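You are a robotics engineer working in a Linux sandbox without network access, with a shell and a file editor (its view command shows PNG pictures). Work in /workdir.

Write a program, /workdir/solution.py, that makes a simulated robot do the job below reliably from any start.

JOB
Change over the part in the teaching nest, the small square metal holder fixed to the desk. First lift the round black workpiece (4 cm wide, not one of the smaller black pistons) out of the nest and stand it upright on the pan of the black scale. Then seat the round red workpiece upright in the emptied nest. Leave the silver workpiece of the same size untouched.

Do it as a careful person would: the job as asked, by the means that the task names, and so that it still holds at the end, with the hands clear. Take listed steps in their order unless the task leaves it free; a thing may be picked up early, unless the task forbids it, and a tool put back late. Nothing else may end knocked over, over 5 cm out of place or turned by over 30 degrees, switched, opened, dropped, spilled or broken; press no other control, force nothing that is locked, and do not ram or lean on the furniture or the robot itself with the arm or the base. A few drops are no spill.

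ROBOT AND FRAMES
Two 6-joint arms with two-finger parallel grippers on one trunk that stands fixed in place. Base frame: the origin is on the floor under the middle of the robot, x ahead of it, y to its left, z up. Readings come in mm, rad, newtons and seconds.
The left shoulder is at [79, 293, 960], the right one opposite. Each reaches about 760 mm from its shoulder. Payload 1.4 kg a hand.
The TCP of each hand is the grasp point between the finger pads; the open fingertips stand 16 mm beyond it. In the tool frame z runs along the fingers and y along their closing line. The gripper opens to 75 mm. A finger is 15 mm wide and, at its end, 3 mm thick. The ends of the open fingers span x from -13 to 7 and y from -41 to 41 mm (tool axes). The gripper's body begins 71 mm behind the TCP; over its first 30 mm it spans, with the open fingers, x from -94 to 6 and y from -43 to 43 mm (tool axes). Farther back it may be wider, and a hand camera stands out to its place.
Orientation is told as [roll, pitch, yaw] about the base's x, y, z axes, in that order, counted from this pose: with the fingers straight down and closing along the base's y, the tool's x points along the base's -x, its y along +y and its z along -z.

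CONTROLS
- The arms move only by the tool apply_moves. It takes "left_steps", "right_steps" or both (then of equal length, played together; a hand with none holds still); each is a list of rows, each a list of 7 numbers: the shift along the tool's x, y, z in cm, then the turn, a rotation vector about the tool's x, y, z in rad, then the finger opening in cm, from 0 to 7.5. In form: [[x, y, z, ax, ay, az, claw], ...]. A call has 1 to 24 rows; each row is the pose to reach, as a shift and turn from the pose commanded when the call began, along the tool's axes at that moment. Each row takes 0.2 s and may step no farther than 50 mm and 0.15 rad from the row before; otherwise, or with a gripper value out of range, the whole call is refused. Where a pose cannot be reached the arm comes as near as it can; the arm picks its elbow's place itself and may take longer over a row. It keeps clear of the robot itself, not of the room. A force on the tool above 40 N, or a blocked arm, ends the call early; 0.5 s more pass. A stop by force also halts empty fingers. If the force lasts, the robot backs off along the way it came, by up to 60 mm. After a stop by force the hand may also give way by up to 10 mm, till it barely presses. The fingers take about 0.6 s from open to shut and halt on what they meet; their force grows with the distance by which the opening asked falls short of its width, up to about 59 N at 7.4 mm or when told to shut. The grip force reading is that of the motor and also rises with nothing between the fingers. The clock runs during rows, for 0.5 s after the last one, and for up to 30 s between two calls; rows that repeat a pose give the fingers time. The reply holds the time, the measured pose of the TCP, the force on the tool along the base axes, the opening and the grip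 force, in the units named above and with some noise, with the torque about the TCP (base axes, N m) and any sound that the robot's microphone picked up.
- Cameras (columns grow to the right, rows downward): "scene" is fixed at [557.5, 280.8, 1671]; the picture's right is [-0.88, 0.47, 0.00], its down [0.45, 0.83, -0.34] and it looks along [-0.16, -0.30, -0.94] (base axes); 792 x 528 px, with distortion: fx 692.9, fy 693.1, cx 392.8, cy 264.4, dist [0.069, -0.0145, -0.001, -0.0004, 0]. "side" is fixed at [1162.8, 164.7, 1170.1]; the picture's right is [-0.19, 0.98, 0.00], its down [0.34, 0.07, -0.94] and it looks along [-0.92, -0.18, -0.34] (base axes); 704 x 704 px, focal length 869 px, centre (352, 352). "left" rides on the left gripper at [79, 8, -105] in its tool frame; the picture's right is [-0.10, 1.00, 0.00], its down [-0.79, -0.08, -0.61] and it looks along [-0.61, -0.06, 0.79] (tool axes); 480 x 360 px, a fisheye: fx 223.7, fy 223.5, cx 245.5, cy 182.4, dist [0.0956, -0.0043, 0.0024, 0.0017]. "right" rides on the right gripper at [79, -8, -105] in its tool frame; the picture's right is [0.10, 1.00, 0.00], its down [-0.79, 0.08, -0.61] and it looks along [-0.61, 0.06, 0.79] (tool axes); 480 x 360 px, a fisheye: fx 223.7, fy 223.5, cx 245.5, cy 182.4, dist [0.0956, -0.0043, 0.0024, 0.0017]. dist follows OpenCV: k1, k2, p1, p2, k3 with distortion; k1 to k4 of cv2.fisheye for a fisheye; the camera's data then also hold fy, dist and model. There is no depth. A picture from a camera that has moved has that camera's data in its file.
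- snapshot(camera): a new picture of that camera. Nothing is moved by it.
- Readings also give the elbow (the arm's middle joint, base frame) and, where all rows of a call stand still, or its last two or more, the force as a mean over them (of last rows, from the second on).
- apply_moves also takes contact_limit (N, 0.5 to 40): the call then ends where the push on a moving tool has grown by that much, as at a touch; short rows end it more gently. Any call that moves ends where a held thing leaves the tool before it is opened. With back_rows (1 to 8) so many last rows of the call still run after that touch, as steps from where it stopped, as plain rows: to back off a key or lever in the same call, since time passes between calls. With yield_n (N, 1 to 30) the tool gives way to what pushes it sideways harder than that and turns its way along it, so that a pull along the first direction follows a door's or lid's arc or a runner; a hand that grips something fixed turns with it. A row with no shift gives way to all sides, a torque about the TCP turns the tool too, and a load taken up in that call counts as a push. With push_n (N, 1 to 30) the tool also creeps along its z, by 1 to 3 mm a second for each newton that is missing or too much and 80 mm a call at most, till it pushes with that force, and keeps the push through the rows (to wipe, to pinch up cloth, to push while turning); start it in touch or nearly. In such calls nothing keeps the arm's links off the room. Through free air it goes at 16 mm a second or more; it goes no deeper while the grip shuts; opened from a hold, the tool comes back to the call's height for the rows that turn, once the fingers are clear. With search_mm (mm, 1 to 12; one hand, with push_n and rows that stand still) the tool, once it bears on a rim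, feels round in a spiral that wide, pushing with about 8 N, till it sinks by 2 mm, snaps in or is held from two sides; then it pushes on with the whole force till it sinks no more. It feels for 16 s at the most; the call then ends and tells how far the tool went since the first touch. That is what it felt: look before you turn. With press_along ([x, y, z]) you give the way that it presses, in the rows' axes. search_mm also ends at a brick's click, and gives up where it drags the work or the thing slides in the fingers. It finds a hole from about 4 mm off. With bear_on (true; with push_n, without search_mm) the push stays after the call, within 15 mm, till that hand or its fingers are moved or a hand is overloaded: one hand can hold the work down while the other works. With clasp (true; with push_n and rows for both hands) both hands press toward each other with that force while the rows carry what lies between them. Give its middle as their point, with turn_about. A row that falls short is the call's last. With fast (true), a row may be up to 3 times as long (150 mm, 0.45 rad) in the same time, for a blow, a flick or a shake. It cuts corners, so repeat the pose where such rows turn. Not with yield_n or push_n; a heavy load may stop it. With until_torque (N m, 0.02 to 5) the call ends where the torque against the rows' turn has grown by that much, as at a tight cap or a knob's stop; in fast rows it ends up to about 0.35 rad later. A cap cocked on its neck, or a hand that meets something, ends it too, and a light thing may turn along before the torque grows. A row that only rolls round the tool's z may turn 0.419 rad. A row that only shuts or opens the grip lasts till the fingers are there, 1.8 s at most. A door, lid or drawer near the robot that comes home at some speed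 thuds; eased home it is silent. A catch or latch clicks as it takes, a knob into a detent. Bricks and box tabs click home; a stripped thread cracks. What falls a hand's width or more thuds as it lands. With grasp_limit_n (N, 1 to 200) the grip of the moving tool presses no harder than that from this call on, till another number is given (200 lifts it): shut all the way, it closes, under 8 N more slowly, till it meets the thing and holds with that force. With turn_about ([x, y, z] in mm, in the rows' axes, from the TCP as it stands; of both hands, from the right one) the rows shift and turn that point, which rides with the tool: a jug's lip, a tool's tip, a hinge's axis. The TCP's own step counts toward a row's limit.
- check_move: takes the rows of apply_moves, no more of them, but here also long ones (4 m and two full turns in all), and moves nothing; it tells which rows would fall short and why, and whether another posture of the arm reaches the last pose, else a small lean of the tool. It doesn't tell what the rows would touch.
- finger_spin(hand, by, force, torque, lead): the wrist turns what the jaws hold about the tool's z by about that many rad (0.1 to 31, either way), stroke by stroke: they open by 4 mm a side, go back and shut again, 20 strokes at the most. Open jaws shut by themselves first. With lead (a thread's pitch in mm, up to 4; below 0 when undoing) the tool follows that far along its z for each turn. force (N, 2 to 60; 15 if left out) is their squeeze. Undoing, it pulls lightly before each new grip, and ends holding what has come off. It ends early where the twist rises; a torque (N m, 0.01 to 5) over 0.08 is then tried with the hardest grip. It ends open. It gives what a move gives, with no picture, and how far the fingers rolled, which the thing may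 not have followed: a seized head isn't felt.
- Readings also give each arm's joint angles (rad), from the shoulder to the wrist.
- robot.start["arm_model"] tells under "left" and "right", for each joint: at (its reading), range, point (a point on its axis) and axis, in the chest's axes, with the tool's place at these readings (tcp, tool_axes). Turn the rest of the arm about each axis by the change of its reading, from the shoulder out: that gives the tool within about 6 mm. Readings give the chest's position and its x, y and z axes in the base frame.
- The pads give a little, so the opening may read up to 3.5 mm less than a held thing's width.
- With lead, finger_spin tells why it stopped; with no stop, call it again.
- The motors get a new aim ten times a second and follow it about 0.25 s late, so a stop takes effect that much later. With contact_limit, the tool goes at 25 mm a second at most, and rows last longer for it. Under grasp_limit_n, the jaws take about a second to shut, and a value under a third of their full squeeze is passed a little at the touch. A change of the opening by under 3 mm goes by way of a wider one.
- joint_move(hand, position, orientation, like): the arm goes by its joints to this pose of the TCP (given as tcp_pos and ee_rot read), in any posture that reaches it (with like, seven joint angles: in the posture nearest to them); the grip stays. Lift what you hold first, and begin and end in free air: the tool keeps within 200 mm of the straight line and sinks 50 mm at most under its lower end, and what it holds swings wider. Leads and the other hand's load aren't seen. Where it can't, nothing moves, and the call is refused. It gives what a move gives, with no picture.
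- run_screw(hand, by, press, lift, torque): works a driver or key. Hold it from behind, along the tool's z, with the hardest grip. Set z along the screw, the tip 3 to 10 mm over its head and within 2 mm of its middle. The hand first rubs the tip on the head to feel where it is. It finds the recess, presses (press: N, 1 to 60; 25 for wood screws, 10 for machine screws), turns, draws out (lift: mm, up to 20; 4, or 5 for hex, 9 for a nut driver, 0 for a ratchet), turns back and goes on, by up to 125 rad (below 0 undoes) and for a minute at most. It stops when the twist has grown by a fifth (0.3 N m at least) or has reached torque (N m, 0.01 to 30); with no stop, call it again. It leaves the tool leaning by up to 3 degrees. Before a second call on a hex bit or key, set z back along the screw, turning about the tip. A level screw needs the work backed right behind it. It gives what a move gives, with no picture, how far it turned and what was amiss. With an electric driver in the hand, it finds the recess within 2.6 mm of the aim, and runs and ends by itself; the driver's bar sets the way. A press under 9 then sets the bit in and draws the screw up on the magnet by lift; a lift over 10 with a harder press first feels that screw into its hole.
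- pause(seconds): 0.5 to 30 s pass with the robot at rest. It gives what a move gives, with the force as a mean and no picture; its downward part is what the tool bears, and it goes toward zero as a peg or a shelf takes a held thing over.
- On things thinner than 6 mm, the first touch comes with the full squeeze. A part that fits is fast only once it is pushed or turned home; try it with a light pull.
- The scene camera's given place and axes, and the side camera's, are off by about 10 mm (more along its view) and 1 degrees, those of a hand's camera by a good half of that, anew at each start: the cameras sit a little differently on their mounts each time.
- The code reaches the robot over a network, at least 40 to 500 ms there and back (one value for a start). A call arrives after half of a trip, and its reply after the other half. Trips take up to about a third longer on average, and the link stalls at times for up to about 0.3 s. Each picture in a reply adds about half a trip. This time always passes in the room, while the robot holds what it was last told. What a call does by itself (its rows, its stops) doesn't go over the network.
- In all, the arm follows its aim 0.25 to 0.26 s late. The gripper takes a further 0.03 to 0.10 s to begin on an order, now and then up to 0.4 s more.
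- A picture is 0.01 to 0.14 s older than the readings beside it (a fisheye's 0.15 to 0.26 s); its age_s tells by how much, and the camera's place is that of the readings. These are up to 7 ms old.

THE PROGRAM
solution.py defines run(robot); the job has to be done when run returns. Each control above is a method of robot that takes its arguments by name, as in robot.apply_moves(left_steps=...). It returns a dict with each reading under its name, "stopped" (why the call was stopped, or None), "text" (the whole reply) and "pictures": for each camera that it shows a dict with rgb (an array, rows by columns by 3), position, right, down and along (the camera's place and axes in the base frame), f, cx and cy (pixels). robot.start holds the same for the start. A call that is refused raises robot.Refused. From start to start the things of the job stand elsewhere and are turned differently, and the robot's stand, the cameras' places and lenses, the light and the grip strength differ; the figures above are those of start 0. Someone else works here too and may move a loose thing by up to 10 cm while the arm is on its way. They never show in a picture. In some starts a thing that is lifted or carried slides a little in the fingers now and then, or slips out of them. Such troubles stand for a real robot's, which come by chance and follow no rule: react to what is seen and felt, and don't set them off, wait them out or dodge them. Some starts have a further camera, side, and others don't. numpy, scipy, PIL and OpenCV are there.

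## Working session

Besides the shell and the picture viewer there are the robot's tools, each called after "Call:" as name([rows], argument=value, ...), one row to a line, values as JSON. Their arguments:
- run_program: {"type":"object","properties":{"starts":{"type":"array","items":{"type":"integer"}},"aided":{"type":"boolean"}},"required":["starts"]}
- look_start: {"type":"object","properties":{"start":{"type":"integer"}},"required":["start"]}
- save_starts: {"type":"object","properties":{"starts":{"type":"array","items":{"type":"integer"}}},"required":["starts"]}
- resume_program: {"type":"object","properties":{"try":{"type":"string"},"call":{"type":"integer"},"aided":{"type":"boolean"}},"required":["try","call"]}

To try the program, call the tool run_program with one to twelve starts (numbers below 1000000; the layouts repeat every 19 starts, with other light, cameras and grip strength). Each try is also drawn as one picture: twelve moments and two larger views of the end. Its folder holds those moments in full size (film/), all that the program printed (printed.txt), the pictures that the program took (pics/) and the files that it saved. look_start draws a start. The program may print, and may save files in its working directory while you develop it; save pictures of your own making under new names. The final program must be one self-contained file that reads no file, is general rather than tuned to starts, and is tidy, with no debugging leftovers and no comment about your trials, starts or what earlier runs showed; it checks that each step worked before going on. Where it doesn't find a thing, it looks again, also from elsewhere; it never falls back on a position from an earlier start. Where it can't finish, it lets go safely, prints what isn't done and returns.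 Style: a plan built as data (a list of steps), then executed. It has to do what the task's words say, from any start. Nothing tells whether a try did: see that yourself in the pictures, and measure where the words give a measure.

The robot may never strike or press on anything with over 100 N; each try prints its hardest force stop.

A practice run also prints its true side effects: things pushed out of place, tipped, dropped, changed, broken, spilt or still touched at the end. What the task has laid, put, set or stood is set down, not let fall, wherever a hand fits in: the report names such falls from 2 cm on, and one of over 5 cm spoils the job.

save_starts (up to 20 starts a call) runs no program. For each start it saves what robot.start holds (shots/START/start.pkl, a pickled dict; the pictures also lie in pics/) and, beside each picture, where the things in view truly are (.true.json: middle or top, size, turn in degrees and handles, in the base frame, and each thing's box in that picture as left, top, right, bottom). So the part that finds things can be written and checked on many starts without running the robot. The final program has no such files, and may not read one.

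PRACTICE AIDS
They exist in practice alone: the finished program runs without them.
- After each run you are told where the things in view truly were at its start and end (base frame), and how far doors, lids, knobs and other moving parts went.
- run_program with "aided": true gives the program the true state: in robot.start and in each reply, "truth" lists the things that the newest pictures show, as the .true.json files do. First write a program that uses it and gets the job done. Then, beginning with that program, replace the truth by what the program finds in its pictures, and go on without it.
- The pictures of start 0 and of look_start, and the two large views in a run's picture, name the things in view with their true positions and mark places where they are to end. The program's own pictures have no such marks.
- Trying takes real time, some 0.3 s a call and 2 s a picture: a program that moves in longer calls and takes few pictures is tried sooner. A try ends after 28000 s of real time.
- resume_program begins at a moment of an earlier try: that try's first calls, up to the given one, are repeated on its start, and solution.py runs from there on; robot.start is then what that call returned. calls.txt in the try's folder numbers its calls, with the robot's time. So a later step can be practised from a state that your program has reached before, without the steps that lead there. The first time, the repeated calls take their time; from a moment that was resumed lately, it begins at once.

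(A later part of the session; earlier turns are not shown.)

Call:
run_program(starts=[2,8,4,11], aided=true)

```text
start 2: the program ran to its end; ended at 484 s after 331 calls; force stops 0; side effects: none; picture: runs/019_start2/film.png
truly, at the start (base frame, mm): black workpiece middle [685.0, 30.0, 799.0], turned 84.0 degrees; parts scale pan top [648.0, -105.0, 768.0], turned -90.0 degrees; red workpiece middle [467.0, 51.0, 762.0], turned -68.0 degrees; teaching nest on the desk top [685.0, 35.0, 788.0], turned -90.0 degrees; silver workpiece middle [428.0, 214.0, 762.0], turned 90.0 degrees; parts scale tare button middle [544.0, -160.0, 769.0], slid to -0.0 (shut 0.0, open 2.0); parts scale middle [630.0, -105.0, 759.0], turned -90.0 degrees
truly, at the end (base frame, mm): black workpiece middle [652.0, -103.0, 779.0], turned 75.0 degrees; parts scale pan top [648.0, -105.0, 768.0], turned -90.0 degrees; red workpiece middle [684.0, 35.0, 800.0], turned -56.0 degrees; teaching nest on the desk top [685.0, 35.0, 788.0], turned -90.0 degrees; silver workpiece middle [428.0, 214.0, 762.0], turned 90.0 degrees; parts scale tare button middle [544.0, -160.0, 769.0], slid to -0.0 (shut 0.0, open 2.0)
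truly, parts that move: parts scale tare button slides from 0 (shut) to 2 (open) mm: -0 at the start, -0 to -0 on the way, -0 at the end; feed key slides from 0 (shut) to 2 (open) mm: -0 at the start, -0 to -0 on the way, -0 at the end; swing key slides from 0 (shut) to 2 (open) mm: -0 at the start, -0 to -0 on the way, -0 at the end
case 428 ('red',)
Trouble in 'turn the red over if it has toppled': the red had toppled and needs a new grip
Trouble in 'turn the red over if it has toppled': the red had toppled and needs a new grip
Trouble in 'turn the red over if it has toppled': the red had toppled and needs a new grip
Trouble in 'turn the red over if it has toppled': the red had toppled and needs a new grip
Done.

start 8: the program ran to its end; ended at 629 s after 486 calls; force stops 0; side effects: none; picture: runs/019_start8/film.png
truly, at the start (base frame, mm): black workpiece middle [585.0, -15.0, 799.0], turned -90.0 degrees; parts scale pan top [548.0, -155.0, 768.0], turned -90.0 degrees; red workpiece middle [436.0, 129.0, 762.0], turned -91.0 degrees; teaching nest on the desk top [585.0, -15.0, 788.0], turned -90.0 degrees; silver workpiece middle [375.0, 244.0, 762.0], turned -135.0 degrees; parts scale tare button middle [444.0, -210.0, 769.0], slid to -0.0 (shut 0.0, open 2.0); parts scale middle [530.0, -155.0, 759.0], turned -90.0 degrees; marker pen middle [640.0, 50.0, 759.0], turned -2.0 degrees; silver piston middle [697.0, -85.0, 764.0], turned -90.0 degrees
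truly, at the end (base frame, mm): black workpiece middle [551.0, -156.0, 779.0], turned -64.0 degrees; parts scale pan top [548.0, -155.0, 768.0], turned -90.0 degrees; red workpiece middle [587.0, -12.0, 800.0], turned -75.0 degrees; teaching nest on the desk top [585.0, -15.0, 788.0], turned -90.0 degrees; silver workpiece middle [375.0, 244.0, 762.0], turned -135.0 degrees; parts scale tare button middle [444.0, -210.0, 769.0], slid to -0.0 (shut 0.0, open 2.0); parts scale middle [530.0, -155.0, 759.0], turned -90.0 degrees
truly, parts that move: parts scale tare button slides from 0 (shut) to 2 (open) mm: -0 at the start, -0 to -0 on the way, -0 at the end; feed key slides from 0 (shut) to 2 (open) mm: -0 at the start, -0 to -0 on the way, -0 at the end; swing key slides from 0 (shut) to 2 (open) mm: -0 at the start, -0 to -0 on the way, -0 at the end; test key slides from 0 (shut) to 2 (open) mm: -0 at the start, -0 to -0 on the way, -0 at the end; laptop space key slides from 0 (shut) to 1 (open) mm: -0 at the start, -0 to -0 on the way, -0 at the end
case 375 ('black',)
Trouble in 'turn the black over if it has toppled': the black had toppled and needs a new grip
Trouble in 'turn the black over if it has toppled': the black had toppled and needs a new grip
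Trouble in 'turn the black over if it has toppled': the black had toppled and needs a new grip
Trouble in 'lift the black out of the nest': the black isn't where it was
Trouble in 'check the red in the nest': the red doesn't stand right on the nest
Trouble in 'pick up the red': the red isn't where it was
Trouble in 'see that the red is still in the nest': the red has left its place on the nest
Done.

start 4: the program ran to its end; ended at 212 s after 123 calls; force stops 0; side effects: part tipped; part was dropped, not set down; black workpiece was let fall 5 cm into its place; picture: runs/019_start4/film.png
truly, at the start (base frame, mm): black workpiece middle [635.0, 35.0, 799.0], turned -90.0 degrees; parts scale pan top [598.0, -105.0, 768.0], turned -90.0 degrees; red workpiece middle [400.0, 99.0, 762.0], turned 55.0 degrees; teaching nest on the desk top [635.0, 35.0, 788.0], turned -90.0 degrees; silver workpiece middle [473.0, 163.0, 762.0], turned -169.0 degrees; parts scale tare button middle [494.0, -160.0, 769.0], slid to -0.0 (shut 0.0, open 2.0); parts scale middle [580.0, -105.0, 759.0], turned -90.0 degrees; marker pen middle [690.0, 100.0, 759.0], turned -2.0 degrees
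truly, at the end (base frame, mm): black workpiece middle [627.0, -11.0, 786.0], turned -61.0 degrees; parts scale pan top [598.0, -105.0, 768.0], turned -90.0 degrees; red workpiece middle [400.0, 99.0, 762.0], turned 55.0 degrees; teaching nest on the desk top [635.0, 35.0, 788.0], turned -90.0 degrees; silver workpiece middle [473.0, 163.0, 762.0], turned -169.0 degrees; parts scale tare button middle [494.0, -160.0, 769.0], slid to -0.0 (shut 0.0, open 2.0)
truly, parts that move: parts scale tare button slides from 0 (shut) to 2 (open) mm: -0 at the start, -0 to -0 on the way, -0 at the end; feed key slides from 0 (shut) to 2 (open) mm: -0 at the start, -0 to -0 on the way, -0 at the end; swing key slides from 0 (shut) to 2 (open) mm: -0 at the start, -0 to -0 on the way, -0 at the end
case 473 ('black', -10, -36)
dropped [([627.0, -11.0, 786.0], [40.0, 40.0, 22.0])] nest [635.0, 35.0, 788.0]
Trouble in 'stand the black on the scale': test drop
Trouble in 'lift the black out of the nest': the black isn't where it was
Trouble in 'lift the black out of the nest': the black isn't where it was
Trouble in 'lift the black out of the nest': the black isn't where it was
Trouble in 'lift the black out of the nest': the black isn't where it was
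Trouble in 'lift the black out of the nest': the black isn't where it was
Trouble in 'lift the black out of the nest': the right hand can't reach [ 658. -117.  782.]
Trouble in 'lift the black out of the nest': the black isn't where it was
Trouble in 'lift the black out of the nest': the right hand can't reach [ 658. -117.  782.]
Trouble in 'lift the black out of the nest': the black isn't where it was
Trouble in 'lift the black out of the nest': the right hand can't reach [ 658. -117.  782.]
Trouble in 'lift the black out of the nest': the black isn't where it was
Not done: lift the black out of the nest; turn the black over if it has toppled; stand the black on the scale; check the black on

start 11: the program ran to its end; ended at 224 s after 160 calls; force stops 0; side effects: none; picture: runs/019_start11/film.png
truly, at the start (base frame, mm): black workpiece middle [635.0, 85.0, 799.0], turned -90.0 degrees; parts scale pan top [598.0, -55.0, 768.0], turned -90.0 degrees; red workpiece middle [428.0, 258.0, 762.0], turned -147.0 degrees; teaching nest on the desk top [635.0, 85.0, 788.0], turned -90.0 degrees; silver workpiece middle [444.0, 365.0, 762.0], turned -161.0 degrees; parts scale tare button middle [494.0, -110.0, 769.0], slid to -0.0 (shut 0.0, open 2.0); parts scale middle [580.0, -55.0, 759.0], turned -90.0 degrees; cross screwdriver middle [635.0, -490.0, 765.0], turned -87.0 degrees; marker pen middle [690.0, 150.0, 759.0], turned -2.0 degrees
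truly, at the end (base frame, mm): black workpiece middle [592.0, -57.0, 779.0], turned -106.0 degrees; parts scale pan top [598.0, -55.0, 768.0], turned -90.0 degrees; red workpiece middle [634.0, 84.0, 800.0], turned -162.0 degrees; teaching nest on the desk top [635.0, 85.0, 788.0], turned -90.0 degrees; silver workpiece middle [444.0, 365.0, 762.0], turned -161.0 degrees; parts scale tare button middle [494.0, -110.0, 769.0], slid to -0.0 (shut 0.0, open 2.0)
truly, parts that move: parts scale tare button slides from 0 (shut) to 2 (open) mm: -0 at the start, -0 to -0 on the way, -0 at the end; feed key slides from 0 (shut) to 2 (open) mm: -0 at the start, -0 to -0 on the way, -0 at the end
case 444 ('black', -5, -16)
dropped [([627.0, 90.0, 799.0], [40.0, 40.0, 22.0])] nest [635.0, 85.0, 788.0]
Trouble in 'stand the black on the scale': test drop
Done.
```

```bash
cd /workdir && ls && ls runs | tail -20 && wc -l src/* && python brief2.py 019
```

```text
__pycache__
brief.py
brief2.py
build.sh
cal2.py
calls.py
cam.py
clean.py
dev.py
dev0.py
exp1.py
exp2.py
fing.py
fitnest.py
fric.py
head_explore.py
kin.py
leads.py
lib.py
nestcal.py
pics
recorder.py
runs
shots
solution.py
src
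src_v16
src_v17
start0
summ.py
t_clut.py
t_hand.py
t_loc.py
t_scene.py
t_seam.py
v.py
016_start108
016_start110
016_start111
016_start112
016_start113
016_start114
016_start117
016_start119
017_start1
017_start11
017_start14
017_start3
017_start4
017_start6
018_start2
018_start8
019_start11
019_start2
019_start4
019_start8
   28 src/0_head.py
  196 src/a_geometry.py
  317 src/b_things.py
  314 src/c_arm.py
  332 src/d_job.py
 1187 total
11 m97 b68 n63 s66 r90 F S 21:12 | 44T:stand the black workpiece on the scale': test drop b=0.46/0.46/0.46/0.35/0.35/0.21/0.21/0.2/0.19/0.17/0.15/0.14/0.14/0.11/0.11/0.11 d r=0.25 d b=0.42/0.16/0.15/0.12/0.11/0.1/0.09 r=0.29
2 m90 b72 n52 s94 r83 F S | b=0.37/0.37 d r=0.39 120T:the red workpiece had toppled and needs a new grip r=0.38 yaw57.0 167T:the red workpiece had toppled and needs a new grip r=0.35/0.02/0.01 215T:the red workpiece had toppled and needs a new grip r=0.37/0.37/0.01 yaw53.0 266T:the red workpiece had toppled and needs a new grip r=0.37 d b=0.44 r=0.46/0.12/0.1/0.06/0.04/0.02
4 m97 b58 n58 F 49 51 58 60 67 69 76 78 85 87 96 98 107 109 118 120 S | 41T:stand the black workpiece on the scale': test drop b=0.27 yaw-17.0 51T:moved b=0.27 yaw-17.0 60T:moved b=0.27 yaw-18.0 69T:moved b=0.28 yaw-18.0 78T:moved b=0.27 yaw-17.0 87T:moved b=0.27 yaw72.0 91T:t': the right hand can't reach [ 658. -117.  782.] b=0.26 yaw-18.0 98T:moved b=0.27 yaw73.0 102T:t': the right hand can't reach [ 658. -117.  782.] b=0.27 yaw-17.0 109T:moved b=0.26 yaw73.0 113T:t': the right hand can't reach [ 658. -117.  782.] b=0.27 yaw-17.0 120T:moved
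8 m65 b73 n41 s86 r56 F 179 181 324 326 353 355 436 S 28:11 342:10 393:9 | b=0.35 69T:e black workpiece had toppled and needs a new grip b=0.32/0.3/0.15/0.06/0.04 yaw31.0 117T:e black workpiece had toppled and needs a new grip b=0.3/0.3 yaw23.0 167T:e black workpiece had toppled and needs a new grip b=0.37/0.19/0.16/0.05/0.0 181T:moved b=0.38/0.18/0.15/0.07/0.01 d r=0.32 d d r=0.23 330T: the red workpiece doesn't stand right on the nest r=0.45/0.15/0.13/0.09/0.08/0.07/0.07 355T:moved r=0.45/0.15/0.13/0.09/0.08/0.07/0.06 yaw-20.0 d b=0.34/0.08/0.07/0.05/0.05/0.04/0.04 r=0.42/0.3/0.2/0.18/0.18/0.1/0.09 431T:: the red workpiece has left its place on the nest r=0.41/0.21/0.2/0.17/0.15/0.09/0.09 yaw-20.0 d b=0.24/0.1/0.07/0.06/0.05/0.05/0.04 r=0.41/0.21/0.2/0.18/0.15/0.09
```

```bash
cd /workdir && cat src/0_head.py src/a_geometry.py src/b_things.py
```

```text
"""Change over the part in the teaching nest: black workpiece to the scale, red one into the nest.

The fixed camera says roughly where things are. Each hand then steers by its own camera: the outline
of the fingers gives the camera's mount, and the outlines of the things give the hand's true pose.
Lengths are in mm and angles in rad, in the base frame unless told otherwise.
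"""
import cv2
import numpy as np
from scipy import ndimage
from scipy.spatial.transform import Rotation

UP = np.array([0.0, 0.0, 1.0])
FINGERS_DOWN = np.diag([-1.0, 1.0, -1.0])
TIP = np.array([7.0, 0.0, 16.0])  # between the fingers' lowest corners, in the tool frame
DESK = 750.0                      # nominal height; the hand cameras measure against it
TRAVEL = DESK + 105.0             # empty fingers pass over everything at this height
RADIUS = 20.0                     # of the workpieces
CLEAR_EDGE = 8.0                  # step in grey levels at which an edge is half trusted
MAP_STEP = 2.0
MAP = np.stack(np.meshgrid(np.arange(220, 960, MAP_STEP), np.arange(-520, 540, MAP_STEP), indexing="ij"), -1)


class Trouble(Exception):
    """A step did not come out as it should."""


# ---------------------------------------------------------------- geometry and edge fitting

def turn(vector):
    return Rotation.from_rotvec(vector).as_matrix()


def turn_vector(matrix):
    return Rotation.from_matrix(matrix).as_rotvec()


def heading(yaw):
    return np.array([np.cos(yaw), np.sin(yaw), 0.0])


def tool_axes(roll_pitch_yaw):
    return Rotation.from_euler("xyz", roll_pitch_yaw).as_matrix() @ FINGERS_DOWN


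def leaning(yaw, lean):
    """Tool axes with a level closing line and the fingers leant forward from straight down."""
    return tool_axes([0.0, -lean, yaw])


def yaw_and_lean(axes):
    return np.arctan2(-axes[0, 1], axes[1, 1]), np.arctan2(-axes[2, 0], -axes[2, 2])


def line(a, b, count):
    """Evenly spaced points between two corners, without the corners themselves."""
    a, b = np.asarray(a, float), np.asarray(b, float)
    return a + np.outer((np.arange(count) + 1.0) / (count + 1), b - a)


def arc(radius, z, begin=0.0, end=2 * np.pi, count=24):
    angle = np.linspace(begin, end, count)
    return np.c_[radius * np.cos(angle), radius * np.sin(angle), np.full(count, float(z))]


def sample(image, pixels):
    """Bilinear look-up at an array of (column, row) places."""
    flat = np.float32(pixels).reshape(len(pixels), -1, 2)
    values = cv2.remap(image, flat, None, cv2.INTER_LINEAR, borderMode=cv2.BORDER_REPLICATE)
    return values.reshape(pixels.shape[:-1] + image.shape[2:])


class Picture:
    """A picture with its lens and its camera's given place."""

    def __init__(self, data):
        self.rgb = np.float32(data["rgb"])
        self.size = np.array(self.rgb.shape[1::-1])
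        self.position = np.array(data["position"], float)
        self.axes = Rotation.from_matrix(np.array([data["right"], data["down"], data["along"]]).T).as_matrix()
        self.focal = np.array([data["f"], data.get("fy", data["f"])])
        self.centre = np.array([data["cx"], data["cy"]])
        self.dist = np.array(data.get("dist", np.zeros(5)), float)
        self.fisheye = data.get("model") == "fisheye"
        self.rgb *= 200.0 / np.percentile(self.rgb.reshape(-1, 3), 93, axis=0).astype(np.float32)
        self.grey = self.rgb.mean(axis=2)
        self.bright = self.rgb.max(axis=2)
        self.darkness = -self.grey
        red, green, blue = np.moveaxis(self.rgb, 2, 0)
        self.unredness = np.minimum(np.maximum(green, blue) + np.abs(green - blue) - red, 0)
        self.red_as_dark = 0.6 * green + 1.5 * self.unredness
        self.shades = 120 * np.log(self.grey + 15)  # brings out black on black

    def pixels(self, seen):
        """Pixels of points given in the camera's own frame."""
        k = self.dist
        if self.fisheye:
            off = np.hypot(seen[..., 0], seen[..., 1]) + 1e-9
            angle = np.arctan2(off, seen[..., 2])
            bent = angle * np.polyval([k[3], k[2], k[1], k[0], 1.0], angle ** 2)
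            return seen[..., :2] * (bent / off)[..., None] * self.focal + self.centre
        depth = np.maximum(seen[..., 2], 1.0)
        x, y = np.clip(seen[..., 0] / depth, -1.2, 1.2), np.clip(seen[..., 1] / depth, -1.2, 1.2)
        r2 = x * x + y * y
        gain = 1 + r2 * (k[0] + r2 * (k[1] + r2 * k[4]))
        return np.stack([x * gain + 2 * k[2] * x * y + k[3] * (r2 + 2 * x * x),
                         y * gain + 2 * k[3] * x * y + k[2] * (r2 + 2 * y * y)], -1) * self.focal + self.centre


class View:
    """A picture as taken from a certain pose, with the pixels that the hand leaves free."""

    def __init__(self, picture, eye=None, axes=None, free=None):
        self.picture = picture
        self.eye = picture.position if eye is None else eye
        self.axes = picture.axes if axes is None else axes
        self.free = free

    def project(self, points):
        return self.picture.pixels((np.asarray(points, float) - self.eye) @ self.axes)

    def shows(self, pixels):
        inside = np.all((pixels > 3) & (pixels < self.picture.size - 4), axis=-1)
        return inside if self.free is None else inside & (sample(self.free, pixels) > 0.5)

    def from_above(self, image, z):
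        """The image as a map of the level plane at this height, and which cells of it are seen."""
        pixels = self.project(np.dstack([MAP, np.full(MAP.shape[:2], z)]))
        return sample(image, pixels), self.shows(pixels)


class Edges:
    """Chains of points along a thing's edges, as they fall in a picture.

    Each chain is (pixels, image, inside, visible). With a pixel as inside, the image has to
    brighten away from that pixel; with None, a step of either sign counts.
    """

    def __init__(self, chains):
        self.chains = chains
        self.pixels = np.vstack([chain[0] for chain in chains])

    def profiles(self, offsets):
        """Normals, visibility, and the edge strength at the offsets along each normal."""
        normals, visible, strength = [], [], []
        for pixels, image, inside, seen in self.chains:
            normal = np.gradient(pixels, axis=0)[:, ::-1] * [1, -1]
            normal /= np.linalg.norm(normal, axis=1, keepdims=True) + 1e-9
            if inside is not None:
                normal *= np.sign(np.sum(normal * (pixels - inside), axis=1, keepdims=True))
            at = pixels[:, None] + offsets(normal)
            step = sample(image, at + 0.7 * normal[:, None]) - sample(image, at - 0.7 * normal[:, None])
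            step = ndimage.gaussian_filter1d(step, 1.0, axis=0, mode="nearest")
            normals.append(normal)
            visible.append(np.broadcast_to(seen, len(pixels)))
            strength.append(np.abs(step) if inside is None else np.maximum(step, 0))
        return np.vstack(normals), np.concatenate(visible), np.vstack(strength)

    def best_shift(self, reach):
        """The shift in the picture that lays the chains best on its edges, and its score."""
        span = np.arange(-reach, reach + 0.1, 1.0)
        shifts = np.stack(np.meshgrid(span, span), -1).reshape(-1, 2)
        _, visible, strength = self.profiles(lambda normal: shifts[None])
        if visible.sum() < 10:
            return np.zeros(2), 0.0
        score = (strength / (strength + CLEAR_EDGE))[visible].mean(axis=0)
        return shifts[score.argmax()], score.max()

    def nearest(self, spread):
        """For each point: its normal, the distance along it to an edge, and the trust in that."""
        span = np.arange(-2.5 * spread - 1, 2.5 * spread + 1.1, 0.25)
        normals, visible, strength = self.profiles(lambda normal: span[None, :, None] * normal[:, None])
        strength = ndimage.gaussian_filter1d(strength, 1.5, axis=1, mode="nearest")
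        before, here, after = strength[:, :-2], strength[:, 1:-1], strength[:, 2:]
        worth = ((here > before) & (here >= after)) * here ** 2 / (here ** 2 + CLEAR_EDGE ** 2)
        pick = (np.arange(len(here)), np.argmax(worth * np.exp(-0.5 * (span[1:-1] / spread) ** 2), axis=1))
        bend = np.minimum(before[pick] - 2 * here[pick] + after[pick], -1e-6)
        distance = span[1:-1][pick[1]] + 0.125 * np.clip((before[pick] - after[pick]) / bend, -1, 1)
        return normals, distance, worth[pick] * visible, visible

    def agreement(self):
        """The share of the visible points that lie on an edge of the picture."""
        _, distance, trust, visible = self.nearest(0.8)
        return np.sum(trust * np.exp(-0.5 * (distance / 0.8) ** 2)) / max(visible.sum(), 20)


def slopes(draw, values, spread):
    """How the drawn pixels move with each value, per unit of that value's spread."""
    base = draw(values, False).pixels
    return np.stack([(draw(values + 0.01 * change, False).pixels - base) / 0.01 if change.any() else 0 * base
                     for change in np.diag(spread)], -1)


def fit_edges(draw, guess, spread, reach=0, variants=((),)):
    """Adjust the values that draw() takes till its edges lie on those of the picture.

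    spread is how far each value may be off. With a reach in pixels, the edges are first sought that
    far around, from the guess as changed by each variant: (index, change) pairs.
    Returns the values and the share of the visible edges that found their match.
    """
    guess, spread = np.array(guess, float), np.array(spread, float)
    starts = []
    for variant in variants:
        values, score = guess.copy(), 0.0
        for index, change in variant:
            values[index] += change
        for span in (reach, 4) if reach else ():
            shift, score = draw(values, True).best_shift(span)
            rows = slopes(draw, values, spread)
            rows, wanted = rows.reshape(-1, len(values)), np.tile(shift, len(rows))
            values += spread * np.linalg.solve(rows.T @ rows + np.eye(len(values)) * 30, rows.T @ wanted)
        starts.append((score, values))
    results = []
    for _, values in sorted(starts, key=lambda start: -start[0])[:3]:
        for width in (2.0, 1.5, 1.2, 1.0, 0.8, 0.8):
            normals, distance, trust, _ = draw(values, True).nearest(width)
            rows = np.einsum("nk,nkv->nv", normals, slopes(draw, values, spread))
            change = np.zeros(len(values))
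            for _ in range(4):
                weight = trust / (1 + ((distance - rows @ change) / (0.5 * width)) ** 2) / (0.6 * width) ** 2
                change = np.linalg.solve(rows.T @ (rows * weight[:, None]) + np.eye(len(values)),
                                         rows.T @ (weight * distance) - (values - guess) / (spread + 1e-12))
            values = values + spread * change
        results.append((values, draw(values, True).agreement()))
    return max(results, key=lambda result: result[1])


# ---------------------------------------------------------------- the things and their outlines

class Thing:
    """A rigid thing. Its place is a short list of values, which frame() turns into origin and axes."""

    name = ""
    base = DESK
    loose = True
    place = None
    least_match = 0.4  # share of its outline that a hand's picture has to show

    def frame(self, place=None):
        x, y, yaw = self.place if place is None else place
        return np.array([x, y, self.base]), turn(yaw * UP)

    def local(self, points):
        origin, axes = self.frame()
        return (points - origin) @ axes

    def bears(self, spots):
        """Whether these x, y lie over the thing."""
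        origin, axes = self.frame()
        return np.all(np.abs((spots - origin[:2]) @ axes[:2, :2]) < self.HALF, axis=-1)


def behind_boxes(points, eye, boxes):
    hidden = np.zeros(len(points), bool)
    ray = eye - points + 1e-9
    for low, high in boxes:
        a, b = (np.add(low, 0.3) - points) / ray, (np.subtract(high, 0.3) - points) / ray
        hidden |= np.maximum(np.minimum(a, b).max(axis=1), 0) < np.minimum(np.maximum(a, b).min(axis=1), 1)
    return hidden


class Nest(Thing):
    """A tray on a post and a foot plate. The origin is the middle of its floor; it is open toward -x."""

    name = "nest"
    base = DESK + 38.0
    loose = False
    HALF = 27.0
    LEEWAY = 3.0  # how far from the seat a piece may be set down
    WALL = 9.8
    TRAY = (-26.3, 29.4, 30.0, 25.6, -11.0)  # front, back, half width, half inner width, underside
    PLATE = (29.2, 39.8, -34.6)              # half length, half width, top

    def outline(self, eye, picture):
        """Chains of (points, image, a point on the side where the image is darker or None)."""
        front, back, y, inner, under = self.TRAY
        px, py, top = self.PLATE
        h, dark, light = self.WALL, picture.grey, picture.darkness
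        aslant = eye[2] < 1.2 * np.hypot(eye[0], eye[1])  # from above the metal may glare
        edges = [((front, -y, under), (front, y, under), 20, light, (front, 0, -4)),
                 ((front, -inner, 0), (front, inner, 0), 20, light, (front, 0, -4)),
                 ((back, -y, h), (back, y, h), 8, dark, None)]
        for s in (-1, 1):
            edges += [((front, s * y, under), (back, s * y, under), 10, dark, None),
                      ((front, s * y, h), (back, s * y, h), 10, dark, None),
                      ((front, s * inner, h), (inner, s * inner, h), 10, dark, None),
                      ((front, s * y, under), (front, s * y, h), 6, dark, None),
                      ((back, s * y, under), (back, s * y, h), 6, dark, None),
                      ((front, s * inner, 0), (front, s * inner, h), 5, light, (front, s * y, h / 2)),
                      ((s * px, -py, top), (s * px, py, top), 26, dark, (0, 0, top)),
                      ((-px, s * py, top), (px, s * py, top), 18, dark, (0, 0, top))]
        return [(line(a, b, count), image, inside if aslant else None) for a, b, count, image, inside in edges]

    def hides(self, points, eye, own):
        front, back, y, inner, under = self.TRAY
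        return behind_boxes(points, eye, [
            ((front, -y, under), (back, y, 0)), ((inner, -y, -1), (back, y, self.WALL)),
            ((front, inner, -1), (back, y, self.WALL)), ((front, -y, -1), (back, -inner, self.WALL)),
            ((-12, -12, -38), (12, 12, under))])

    def seat(self):
        return self.frame()[0]

    def between_walls(self, tip):
        return self.place is not None and self.bears(tip[:2]) and tip[2] < self.base + self.WALL + 4

    def seats(self, piece):
        return np.all(np.abs(self.local(piece.foot())) < [7, 7, 3]) and not piece.lies()


class Scale(Thing):
    """A flat black slab. The origin is on the desk under its middle; the display is toward -x."""

    name = "scale"
    HALF = np.array([109.7, 85.3])
    LEEWAY = 9.0
    HEIGHT = 18.0
    PAN = np.array([18.0, 0.0, HEIGHT])
    PAN_HALF = 70.0

    def outline(self, eye, picture):
        chains = []
        for out in np.array([(1, 0), (-1, 0), (0, 1), (0, -1)]):
            middle, along = out * self.HALF, out[::-1] * (self.HALF - 20)
            z = 2.5 if (eye[:2] - middle) @ out > 0 else 16.5
            chains.append((line((*(middle - along), z), (*(middle + along), z), 28), picture.grey, (0, 0, 16.5)))
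        return chains

    def hides(self, points, eye, own):
        return behind_boxes(points, eye, [] if own else [((*-self.HALF, 0), (*self.HALF, self.HEIGHT))])

    def seat(self):
        origin, axes = self.frame()
        return origin + axes @ self.PAN

    def misleads(self, point):
        """Whether the point is at a corner, the button or the display, whose edges may pass for a black piece's."""
        x, y, _ = self.local(point)
        return self.bears(point[:2]) and abs(x) > self.HALF[0] - 44 and (x < 0 or abs(y) > self.HALF[1] - 48)

    def seats(self, piece):
        return np.abs(self.local(piece.foot()) - self.PAN)[:2].max() < self.PAN_HALF - RADIUS and not piece.lies()


class Piece(Thing):
    """A round workpiece. Its place is its middle and the x and y of the turn that tilts it."""

    def __init__(self, colour, height):
        self.name, self.colour, self.height = colour + " workpiece", colour, height
        self.least_match = 0.55 if colour == "red" else 0.4
        self.on_scale = False
        self.fell = False  # once it has left the fingers unasked, it may lie any way
        self.delivered = False

    def frame(self, place=None):
        place = self.place if place is None else place
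        return np.array(place[:3]), turn([place[3], place[4], 0.0])

    def put(self, middle, axis):
        side = np.cross(UP, axis)
        angle = np.arctan2(np.linalg.norm(side), axis[2])
        self.place = np.r_[middle, side[:2] * angle / (np.linalg.norm(side) + 1e-9)]

    def tilt_doubt(self):
        return [0.15 * self.fell] * 2

    def axis(self):
        return self.frame()[1][:, 2]

    def lies(self):
        return abs(self.axis()[2]) < 0.6

    def foot(self):
        return self.place[:3] - (RADIUS if self.lies() else self.height / 2) * UP

    def points_to_top(self, view, place):
        """Whether the axis of this place clearly points to the top, the end nearer to the seam round the side."""
        middle, axes = self.frame(place)
        toward = np.arctan2(*((view.eye - middle) @ axes)[1::-1])
        side = np.array([arc(RADIUS, z, toward - 0.8, toward + 0.8) for z in np.linspace(-6, 6, 48)])
        shades = sample(view.picture.shades, view.project(middle + side @ axes.T))
        seam = np.abs(ndimage.gaussian_filter(shades, 2, order=(2, 0), mode="nearest")).mean(axis=1)
        return seam[28:].max() > 2.5 * seam[:20].max()

    def outline(self, eye, picture):
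        half, r = self.height / 2 - 0.3, RADIUS - 0.3
        toward = np.arctan2(eye[1], eye[0])
        wide = np.arccos(min(0.98, RADIUS / (np.hypot(eye[0], eye[1]) + 1e-9)))
        near, far = (toward - wide, toward + wide), (toward + wide, toward - wide + 2 * np.pi)
        chains = [arc(r, s * half, *(far if s * eye[2] > half else near)) for s in (-1, 1)]
        chains += [line(RADIUS * heading(a) - half * UP, RADIUS * heading(a) + half * UP, 10) for a in near]
        if self.colour == "black" and self.on_scale:
            return [(points, picture.shades, None) for points in chains]
        return [(points, picture.red_as_dark if self.colour == "red" else picture.bright, (0, 0, 0)) for points in chains]

    def hides(self, points, eye, own):
        if own:
            return np.zeros(len(points), bool)
        ray = (eye - points) / np.linalg.norm(eye - points, axis=1, keepdims=True)
        way = points + np.arange(0, 200, 2.0)[:, None, None] * ray
        return np.any((np.hypot(way[..., 0], way[..., 1]) < RADIUS + 1.5)
                      & (np.abs(way[..., 2]) < self.height / 2 + 1.5), axis=0)


def draw_things(view, places, blockers=None):
    """The edges of things at the given places. With blockers, hidden points are marked so."""
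    chains = []
    for thing, place in places.items():
        origin, axes = thing.frame(place)
        outline = thing.outline((view.eye - origin) @ axes, view.picture)
        points = origin + np.vstack([chain[0] for chain in outline]) @ axes.T
        pixels = view.project(points)
        if blockers is None:
            chains.append((pixels, None, None, None))
            continue
        visible = view.shows(pixels)
        for other in {*places, *blockers}:
            at, turned = other.frame(places.get(other))
            visible &= ~other.hides((points - at) @ turned, (view.eye - at) @ turned, other is thing)
        ends = np.cumsum([len(chain[0]) for chain in outline])[:-1]
        for (_, image, inside), part, seen in zip(outline, np.split(pixels, ends), np.split(visible, ends)):
            long_enough = np.linalg.norm(np.diff(part, axis=0), axis=1).sum() > 0.25 * len(part)
            chains.append((part, image, None if inside is None else view.project(origin + axes @ inside),
                           seen & long_enough))
    return Edges(chains)


def fit_thing(view, thing, guess, spread, blockers=(), reach=0, variants=((),)):
    return fit_edges(lambda place, full: draw_things(view, {thing: place}, blockers if full else None),
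                     guess, spread, reach, variants)


# ---------------------------------------------------------------- searching a whole picture

def slope_field(view, image, z, soft=CLEAR_EDGE):
    """Map of the way the image brightens, as complex numbers x + iy of size up to 1."""
    plan, seen = view.from_above(image, z)
    slope = 2 * (ndimage.gaussian_filter(plan, 0.8, order=(1, 0)) + 1j * ndimage.gaussian_filter(plan, 0.8, order=(0, 1)))
    return slope / (np.abs(slope) + soft) * seen


def match(field, points, ways):
    """For each cell: how well the field around it points the given ways at the given points."""
    half = int(np.abs(points).max() / MAP_STEP) + 2
    kernel = np.zeros((2 * half + 1, 2 * half + 1), complex)
    np.add.at(kernel, tuple(np.int32(np.round([points.real / MAP_STEP, points.imag / MAP_STEP])) + half), ways)
    return sum(cv2.filter2D(np.float32(part(field)), -1, np.float32(part(kernel)), borderType=cv2.BORDER_CONSTANT)
               for part in (np.real, np.imag)) / len(points)


def peaks(score, count):
    cells = np.argwhere((score == ndimage.maximum_filter(score, 15)) & (score > 0.05))
    return [MAP[tuple(cell)] for cell in sorted(cells, key=lambda cell: -score[tuple(cell)])[:count]]


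def patch(view, image, origin, axes, xs, ys, z):
    points = np.stack(np.meshgrid(np.linspace(*xs, 12), np.linspace(*ys, 12), [z]), -1).reshape(-1, 3)
    return sample(image, view.project(origin + points @ axes.T))


def seek_scale(view, scale):
    """The place of the dark slab of the scale's size with a green display, or None."""
    picture, (x, y) = view.picture, scale.HALF
    field = slope_field(view, picture.grey, DESK + scale.HEIGHT)
    field = ndimage.gaussian_filter(field, 1.0)
    run = np.linspace(-0.8, 0.8, 40)
    points = np.r_[x + 1j * y * run, -x + 1j * y * run, x * run + 1j * y, x * run - 1j * y]
    ways = np.repeat([1, -1, 1j, -1j], len(run))
    yaws = np.radians(np.arange(-90, 90, 3))
    scores = np.array([match(field, points * np.exp(1j * yaw), ways * np.exp(1j * yaw)) for yaw in yaws])
    green = picture.rgb[..., 1] - picture.rgb[..., ::2].mean(axis=2)
    found = []
    for spot in peaks(scores.max(axis=0), 5):
        cell = np.int32(np.round((spot - MAP[0, 0]) / MAP_STEP))
        place, score = fit_thing(view, scale, [*spot, yaws[scores[:, cell[0], cell[1]].argmax()]], [5, 5, 0.05])
        frame = scale.frame(place)
        if np.percentile(patch(view, picture.grey, *frame, (-100, 100), (-75, 75), scale.HEIGHT), 30) > 80:
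            continue
        near, far = (np.median(patch(view, green, *frame, xs, (-25, 25), scale.HEIGHT)) for xs in ((-95, -78), (78, 95)))
        place[2] += np.pi * (far > near)
        found.append((scores[:, cell[0], cell[1]].max(), abs(near - far), place))
    found = [entry for entry in found if entry[0] > 0.35 and entry[1] > 3]
    return max(found, key=lambda entry: entry[0])[2] if found else None


def looks_like(view, piece, place):
    """Whether the picture has a blot of the piece's colour and size at that place."""
    middle = view.project(place[:3])
    rim = draw_things(view, {piece: place}).pixels - middle
    inner, outer = middle + np.vstack([0.3 * rim, 0.7 * rim]), middle + 1.35 * rim
    if view.shows(middle + rim).mean() < 0.7:
        return False
    unred, bright = (sample(image, inner[view.shows(inner)]) for image in (view.picture.unredness, view.picture.bright))
    if piece.colour == "red":
        return np.percentile(unred, 72) < -22 and np.percentile(sample(view.picture.unredness, outer), 50) > -22
    return np.percentile(bright, 80) < 125 and np.median(unred) > -15


def seek_piece(view, piece, floor, area=True):
    """Places where the piece may rest on a floor at this height, each with its score; best first."""
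    ring = np.exp(1j * np.linspace(0, 2 * np.pi, 64, endpoint=False))
    picture, z = view.picture, floor + 0.75 * piece.height
    if piece.colour == "black" and piece.on_scale:
        roundness = match(slope_field(view, picture.shades, z) ** 2, RADIUS * ring, ring ** 2)
    else:
        image = picture.unredness if piece.colour == "red" else picture.bright
        roundness = match(slope_field(view, image, z), (RADIUS + 1) * ring, ring)
    rests, found = [(floor + piece.height / 2, 0, 0)], []
    if piece.fell:
        rests += [(floor + RADIUS, *(np.pi / 2 * heading(yaw)[:2])) for yaw in np.radians(np.arange(0, 180, 30))]
    for spot in peaks(ndimage.gaussian_filter(roundness, 1.0) * area, 8):
        for rest in rests:
            guess = np.array([*spot, *rest])
            reach = int(np.clip(0.4 * np.ptp(draw_things(view, {piece: guess}).pixels[:, 0]), 4, 30))
            place, score = fit_thing(view, piece, guess, [15, 15, 0, *piece.tilt_doubt()], reach=reach)
            if looks_like(view, piece, place):
                found.append((place, score))
    return sorted(found, key=lambda entry: -entry[1])


def seek_nest(view, nest, black):
    """The places of the nest and of the black piece in it, or None."""
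    found = []
    for black.place, round_score in seek_piece(view, black, nest.base)[:3]:
        turns = [((2, yaw),) for yaw in np.radians(np.arange(-40, 41, 10))]
        place, score = fit_thing(view, nest, [*black.place[:2], 0], [6, 6, 0.5], [black], 6, turns)
        found.append((round_score, score, place, black.place))
    black.place = None
    found = [entry for entry in found if entry[0] > 0.45 and entry[1] > 0.3]
    return max(found, key=lambda entry: entry[0] + entry[1])[2:] if found else None


def desk_maps(view, piece):
    """The cells of the map that lie on the desk, and those where something other than the piece stands on it."""
    plan, seen = view.from_above(view.picture.grey, DESK + 15)
    away = np.linalg.norm(MAP - piece.place[:2], axis=-1)
    bright = seen & (plan > 0.7 * np.percentile(plan[seen & (away < 150)], 80))
    bare = ndimage.binary_opening(bright & (np.abs(slope_field(view, view.picture.grey, DESK + 15)) < 0.5), iterations=4)
    parts, _ = ndimage.label(bare)
    widest = np.uint8(parts == np.bincount(parts[bare], minlength=1).argmax())
    desk = seen & (cv2.fillConvexPoly(0 * widest, cv2.convexHull(cv2.findNonZero(widest)), 1) > 0)
    return desk, ndimage.binary_opening(desk & ~bare & (away > RADIUS + 8), iterations=4)
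```

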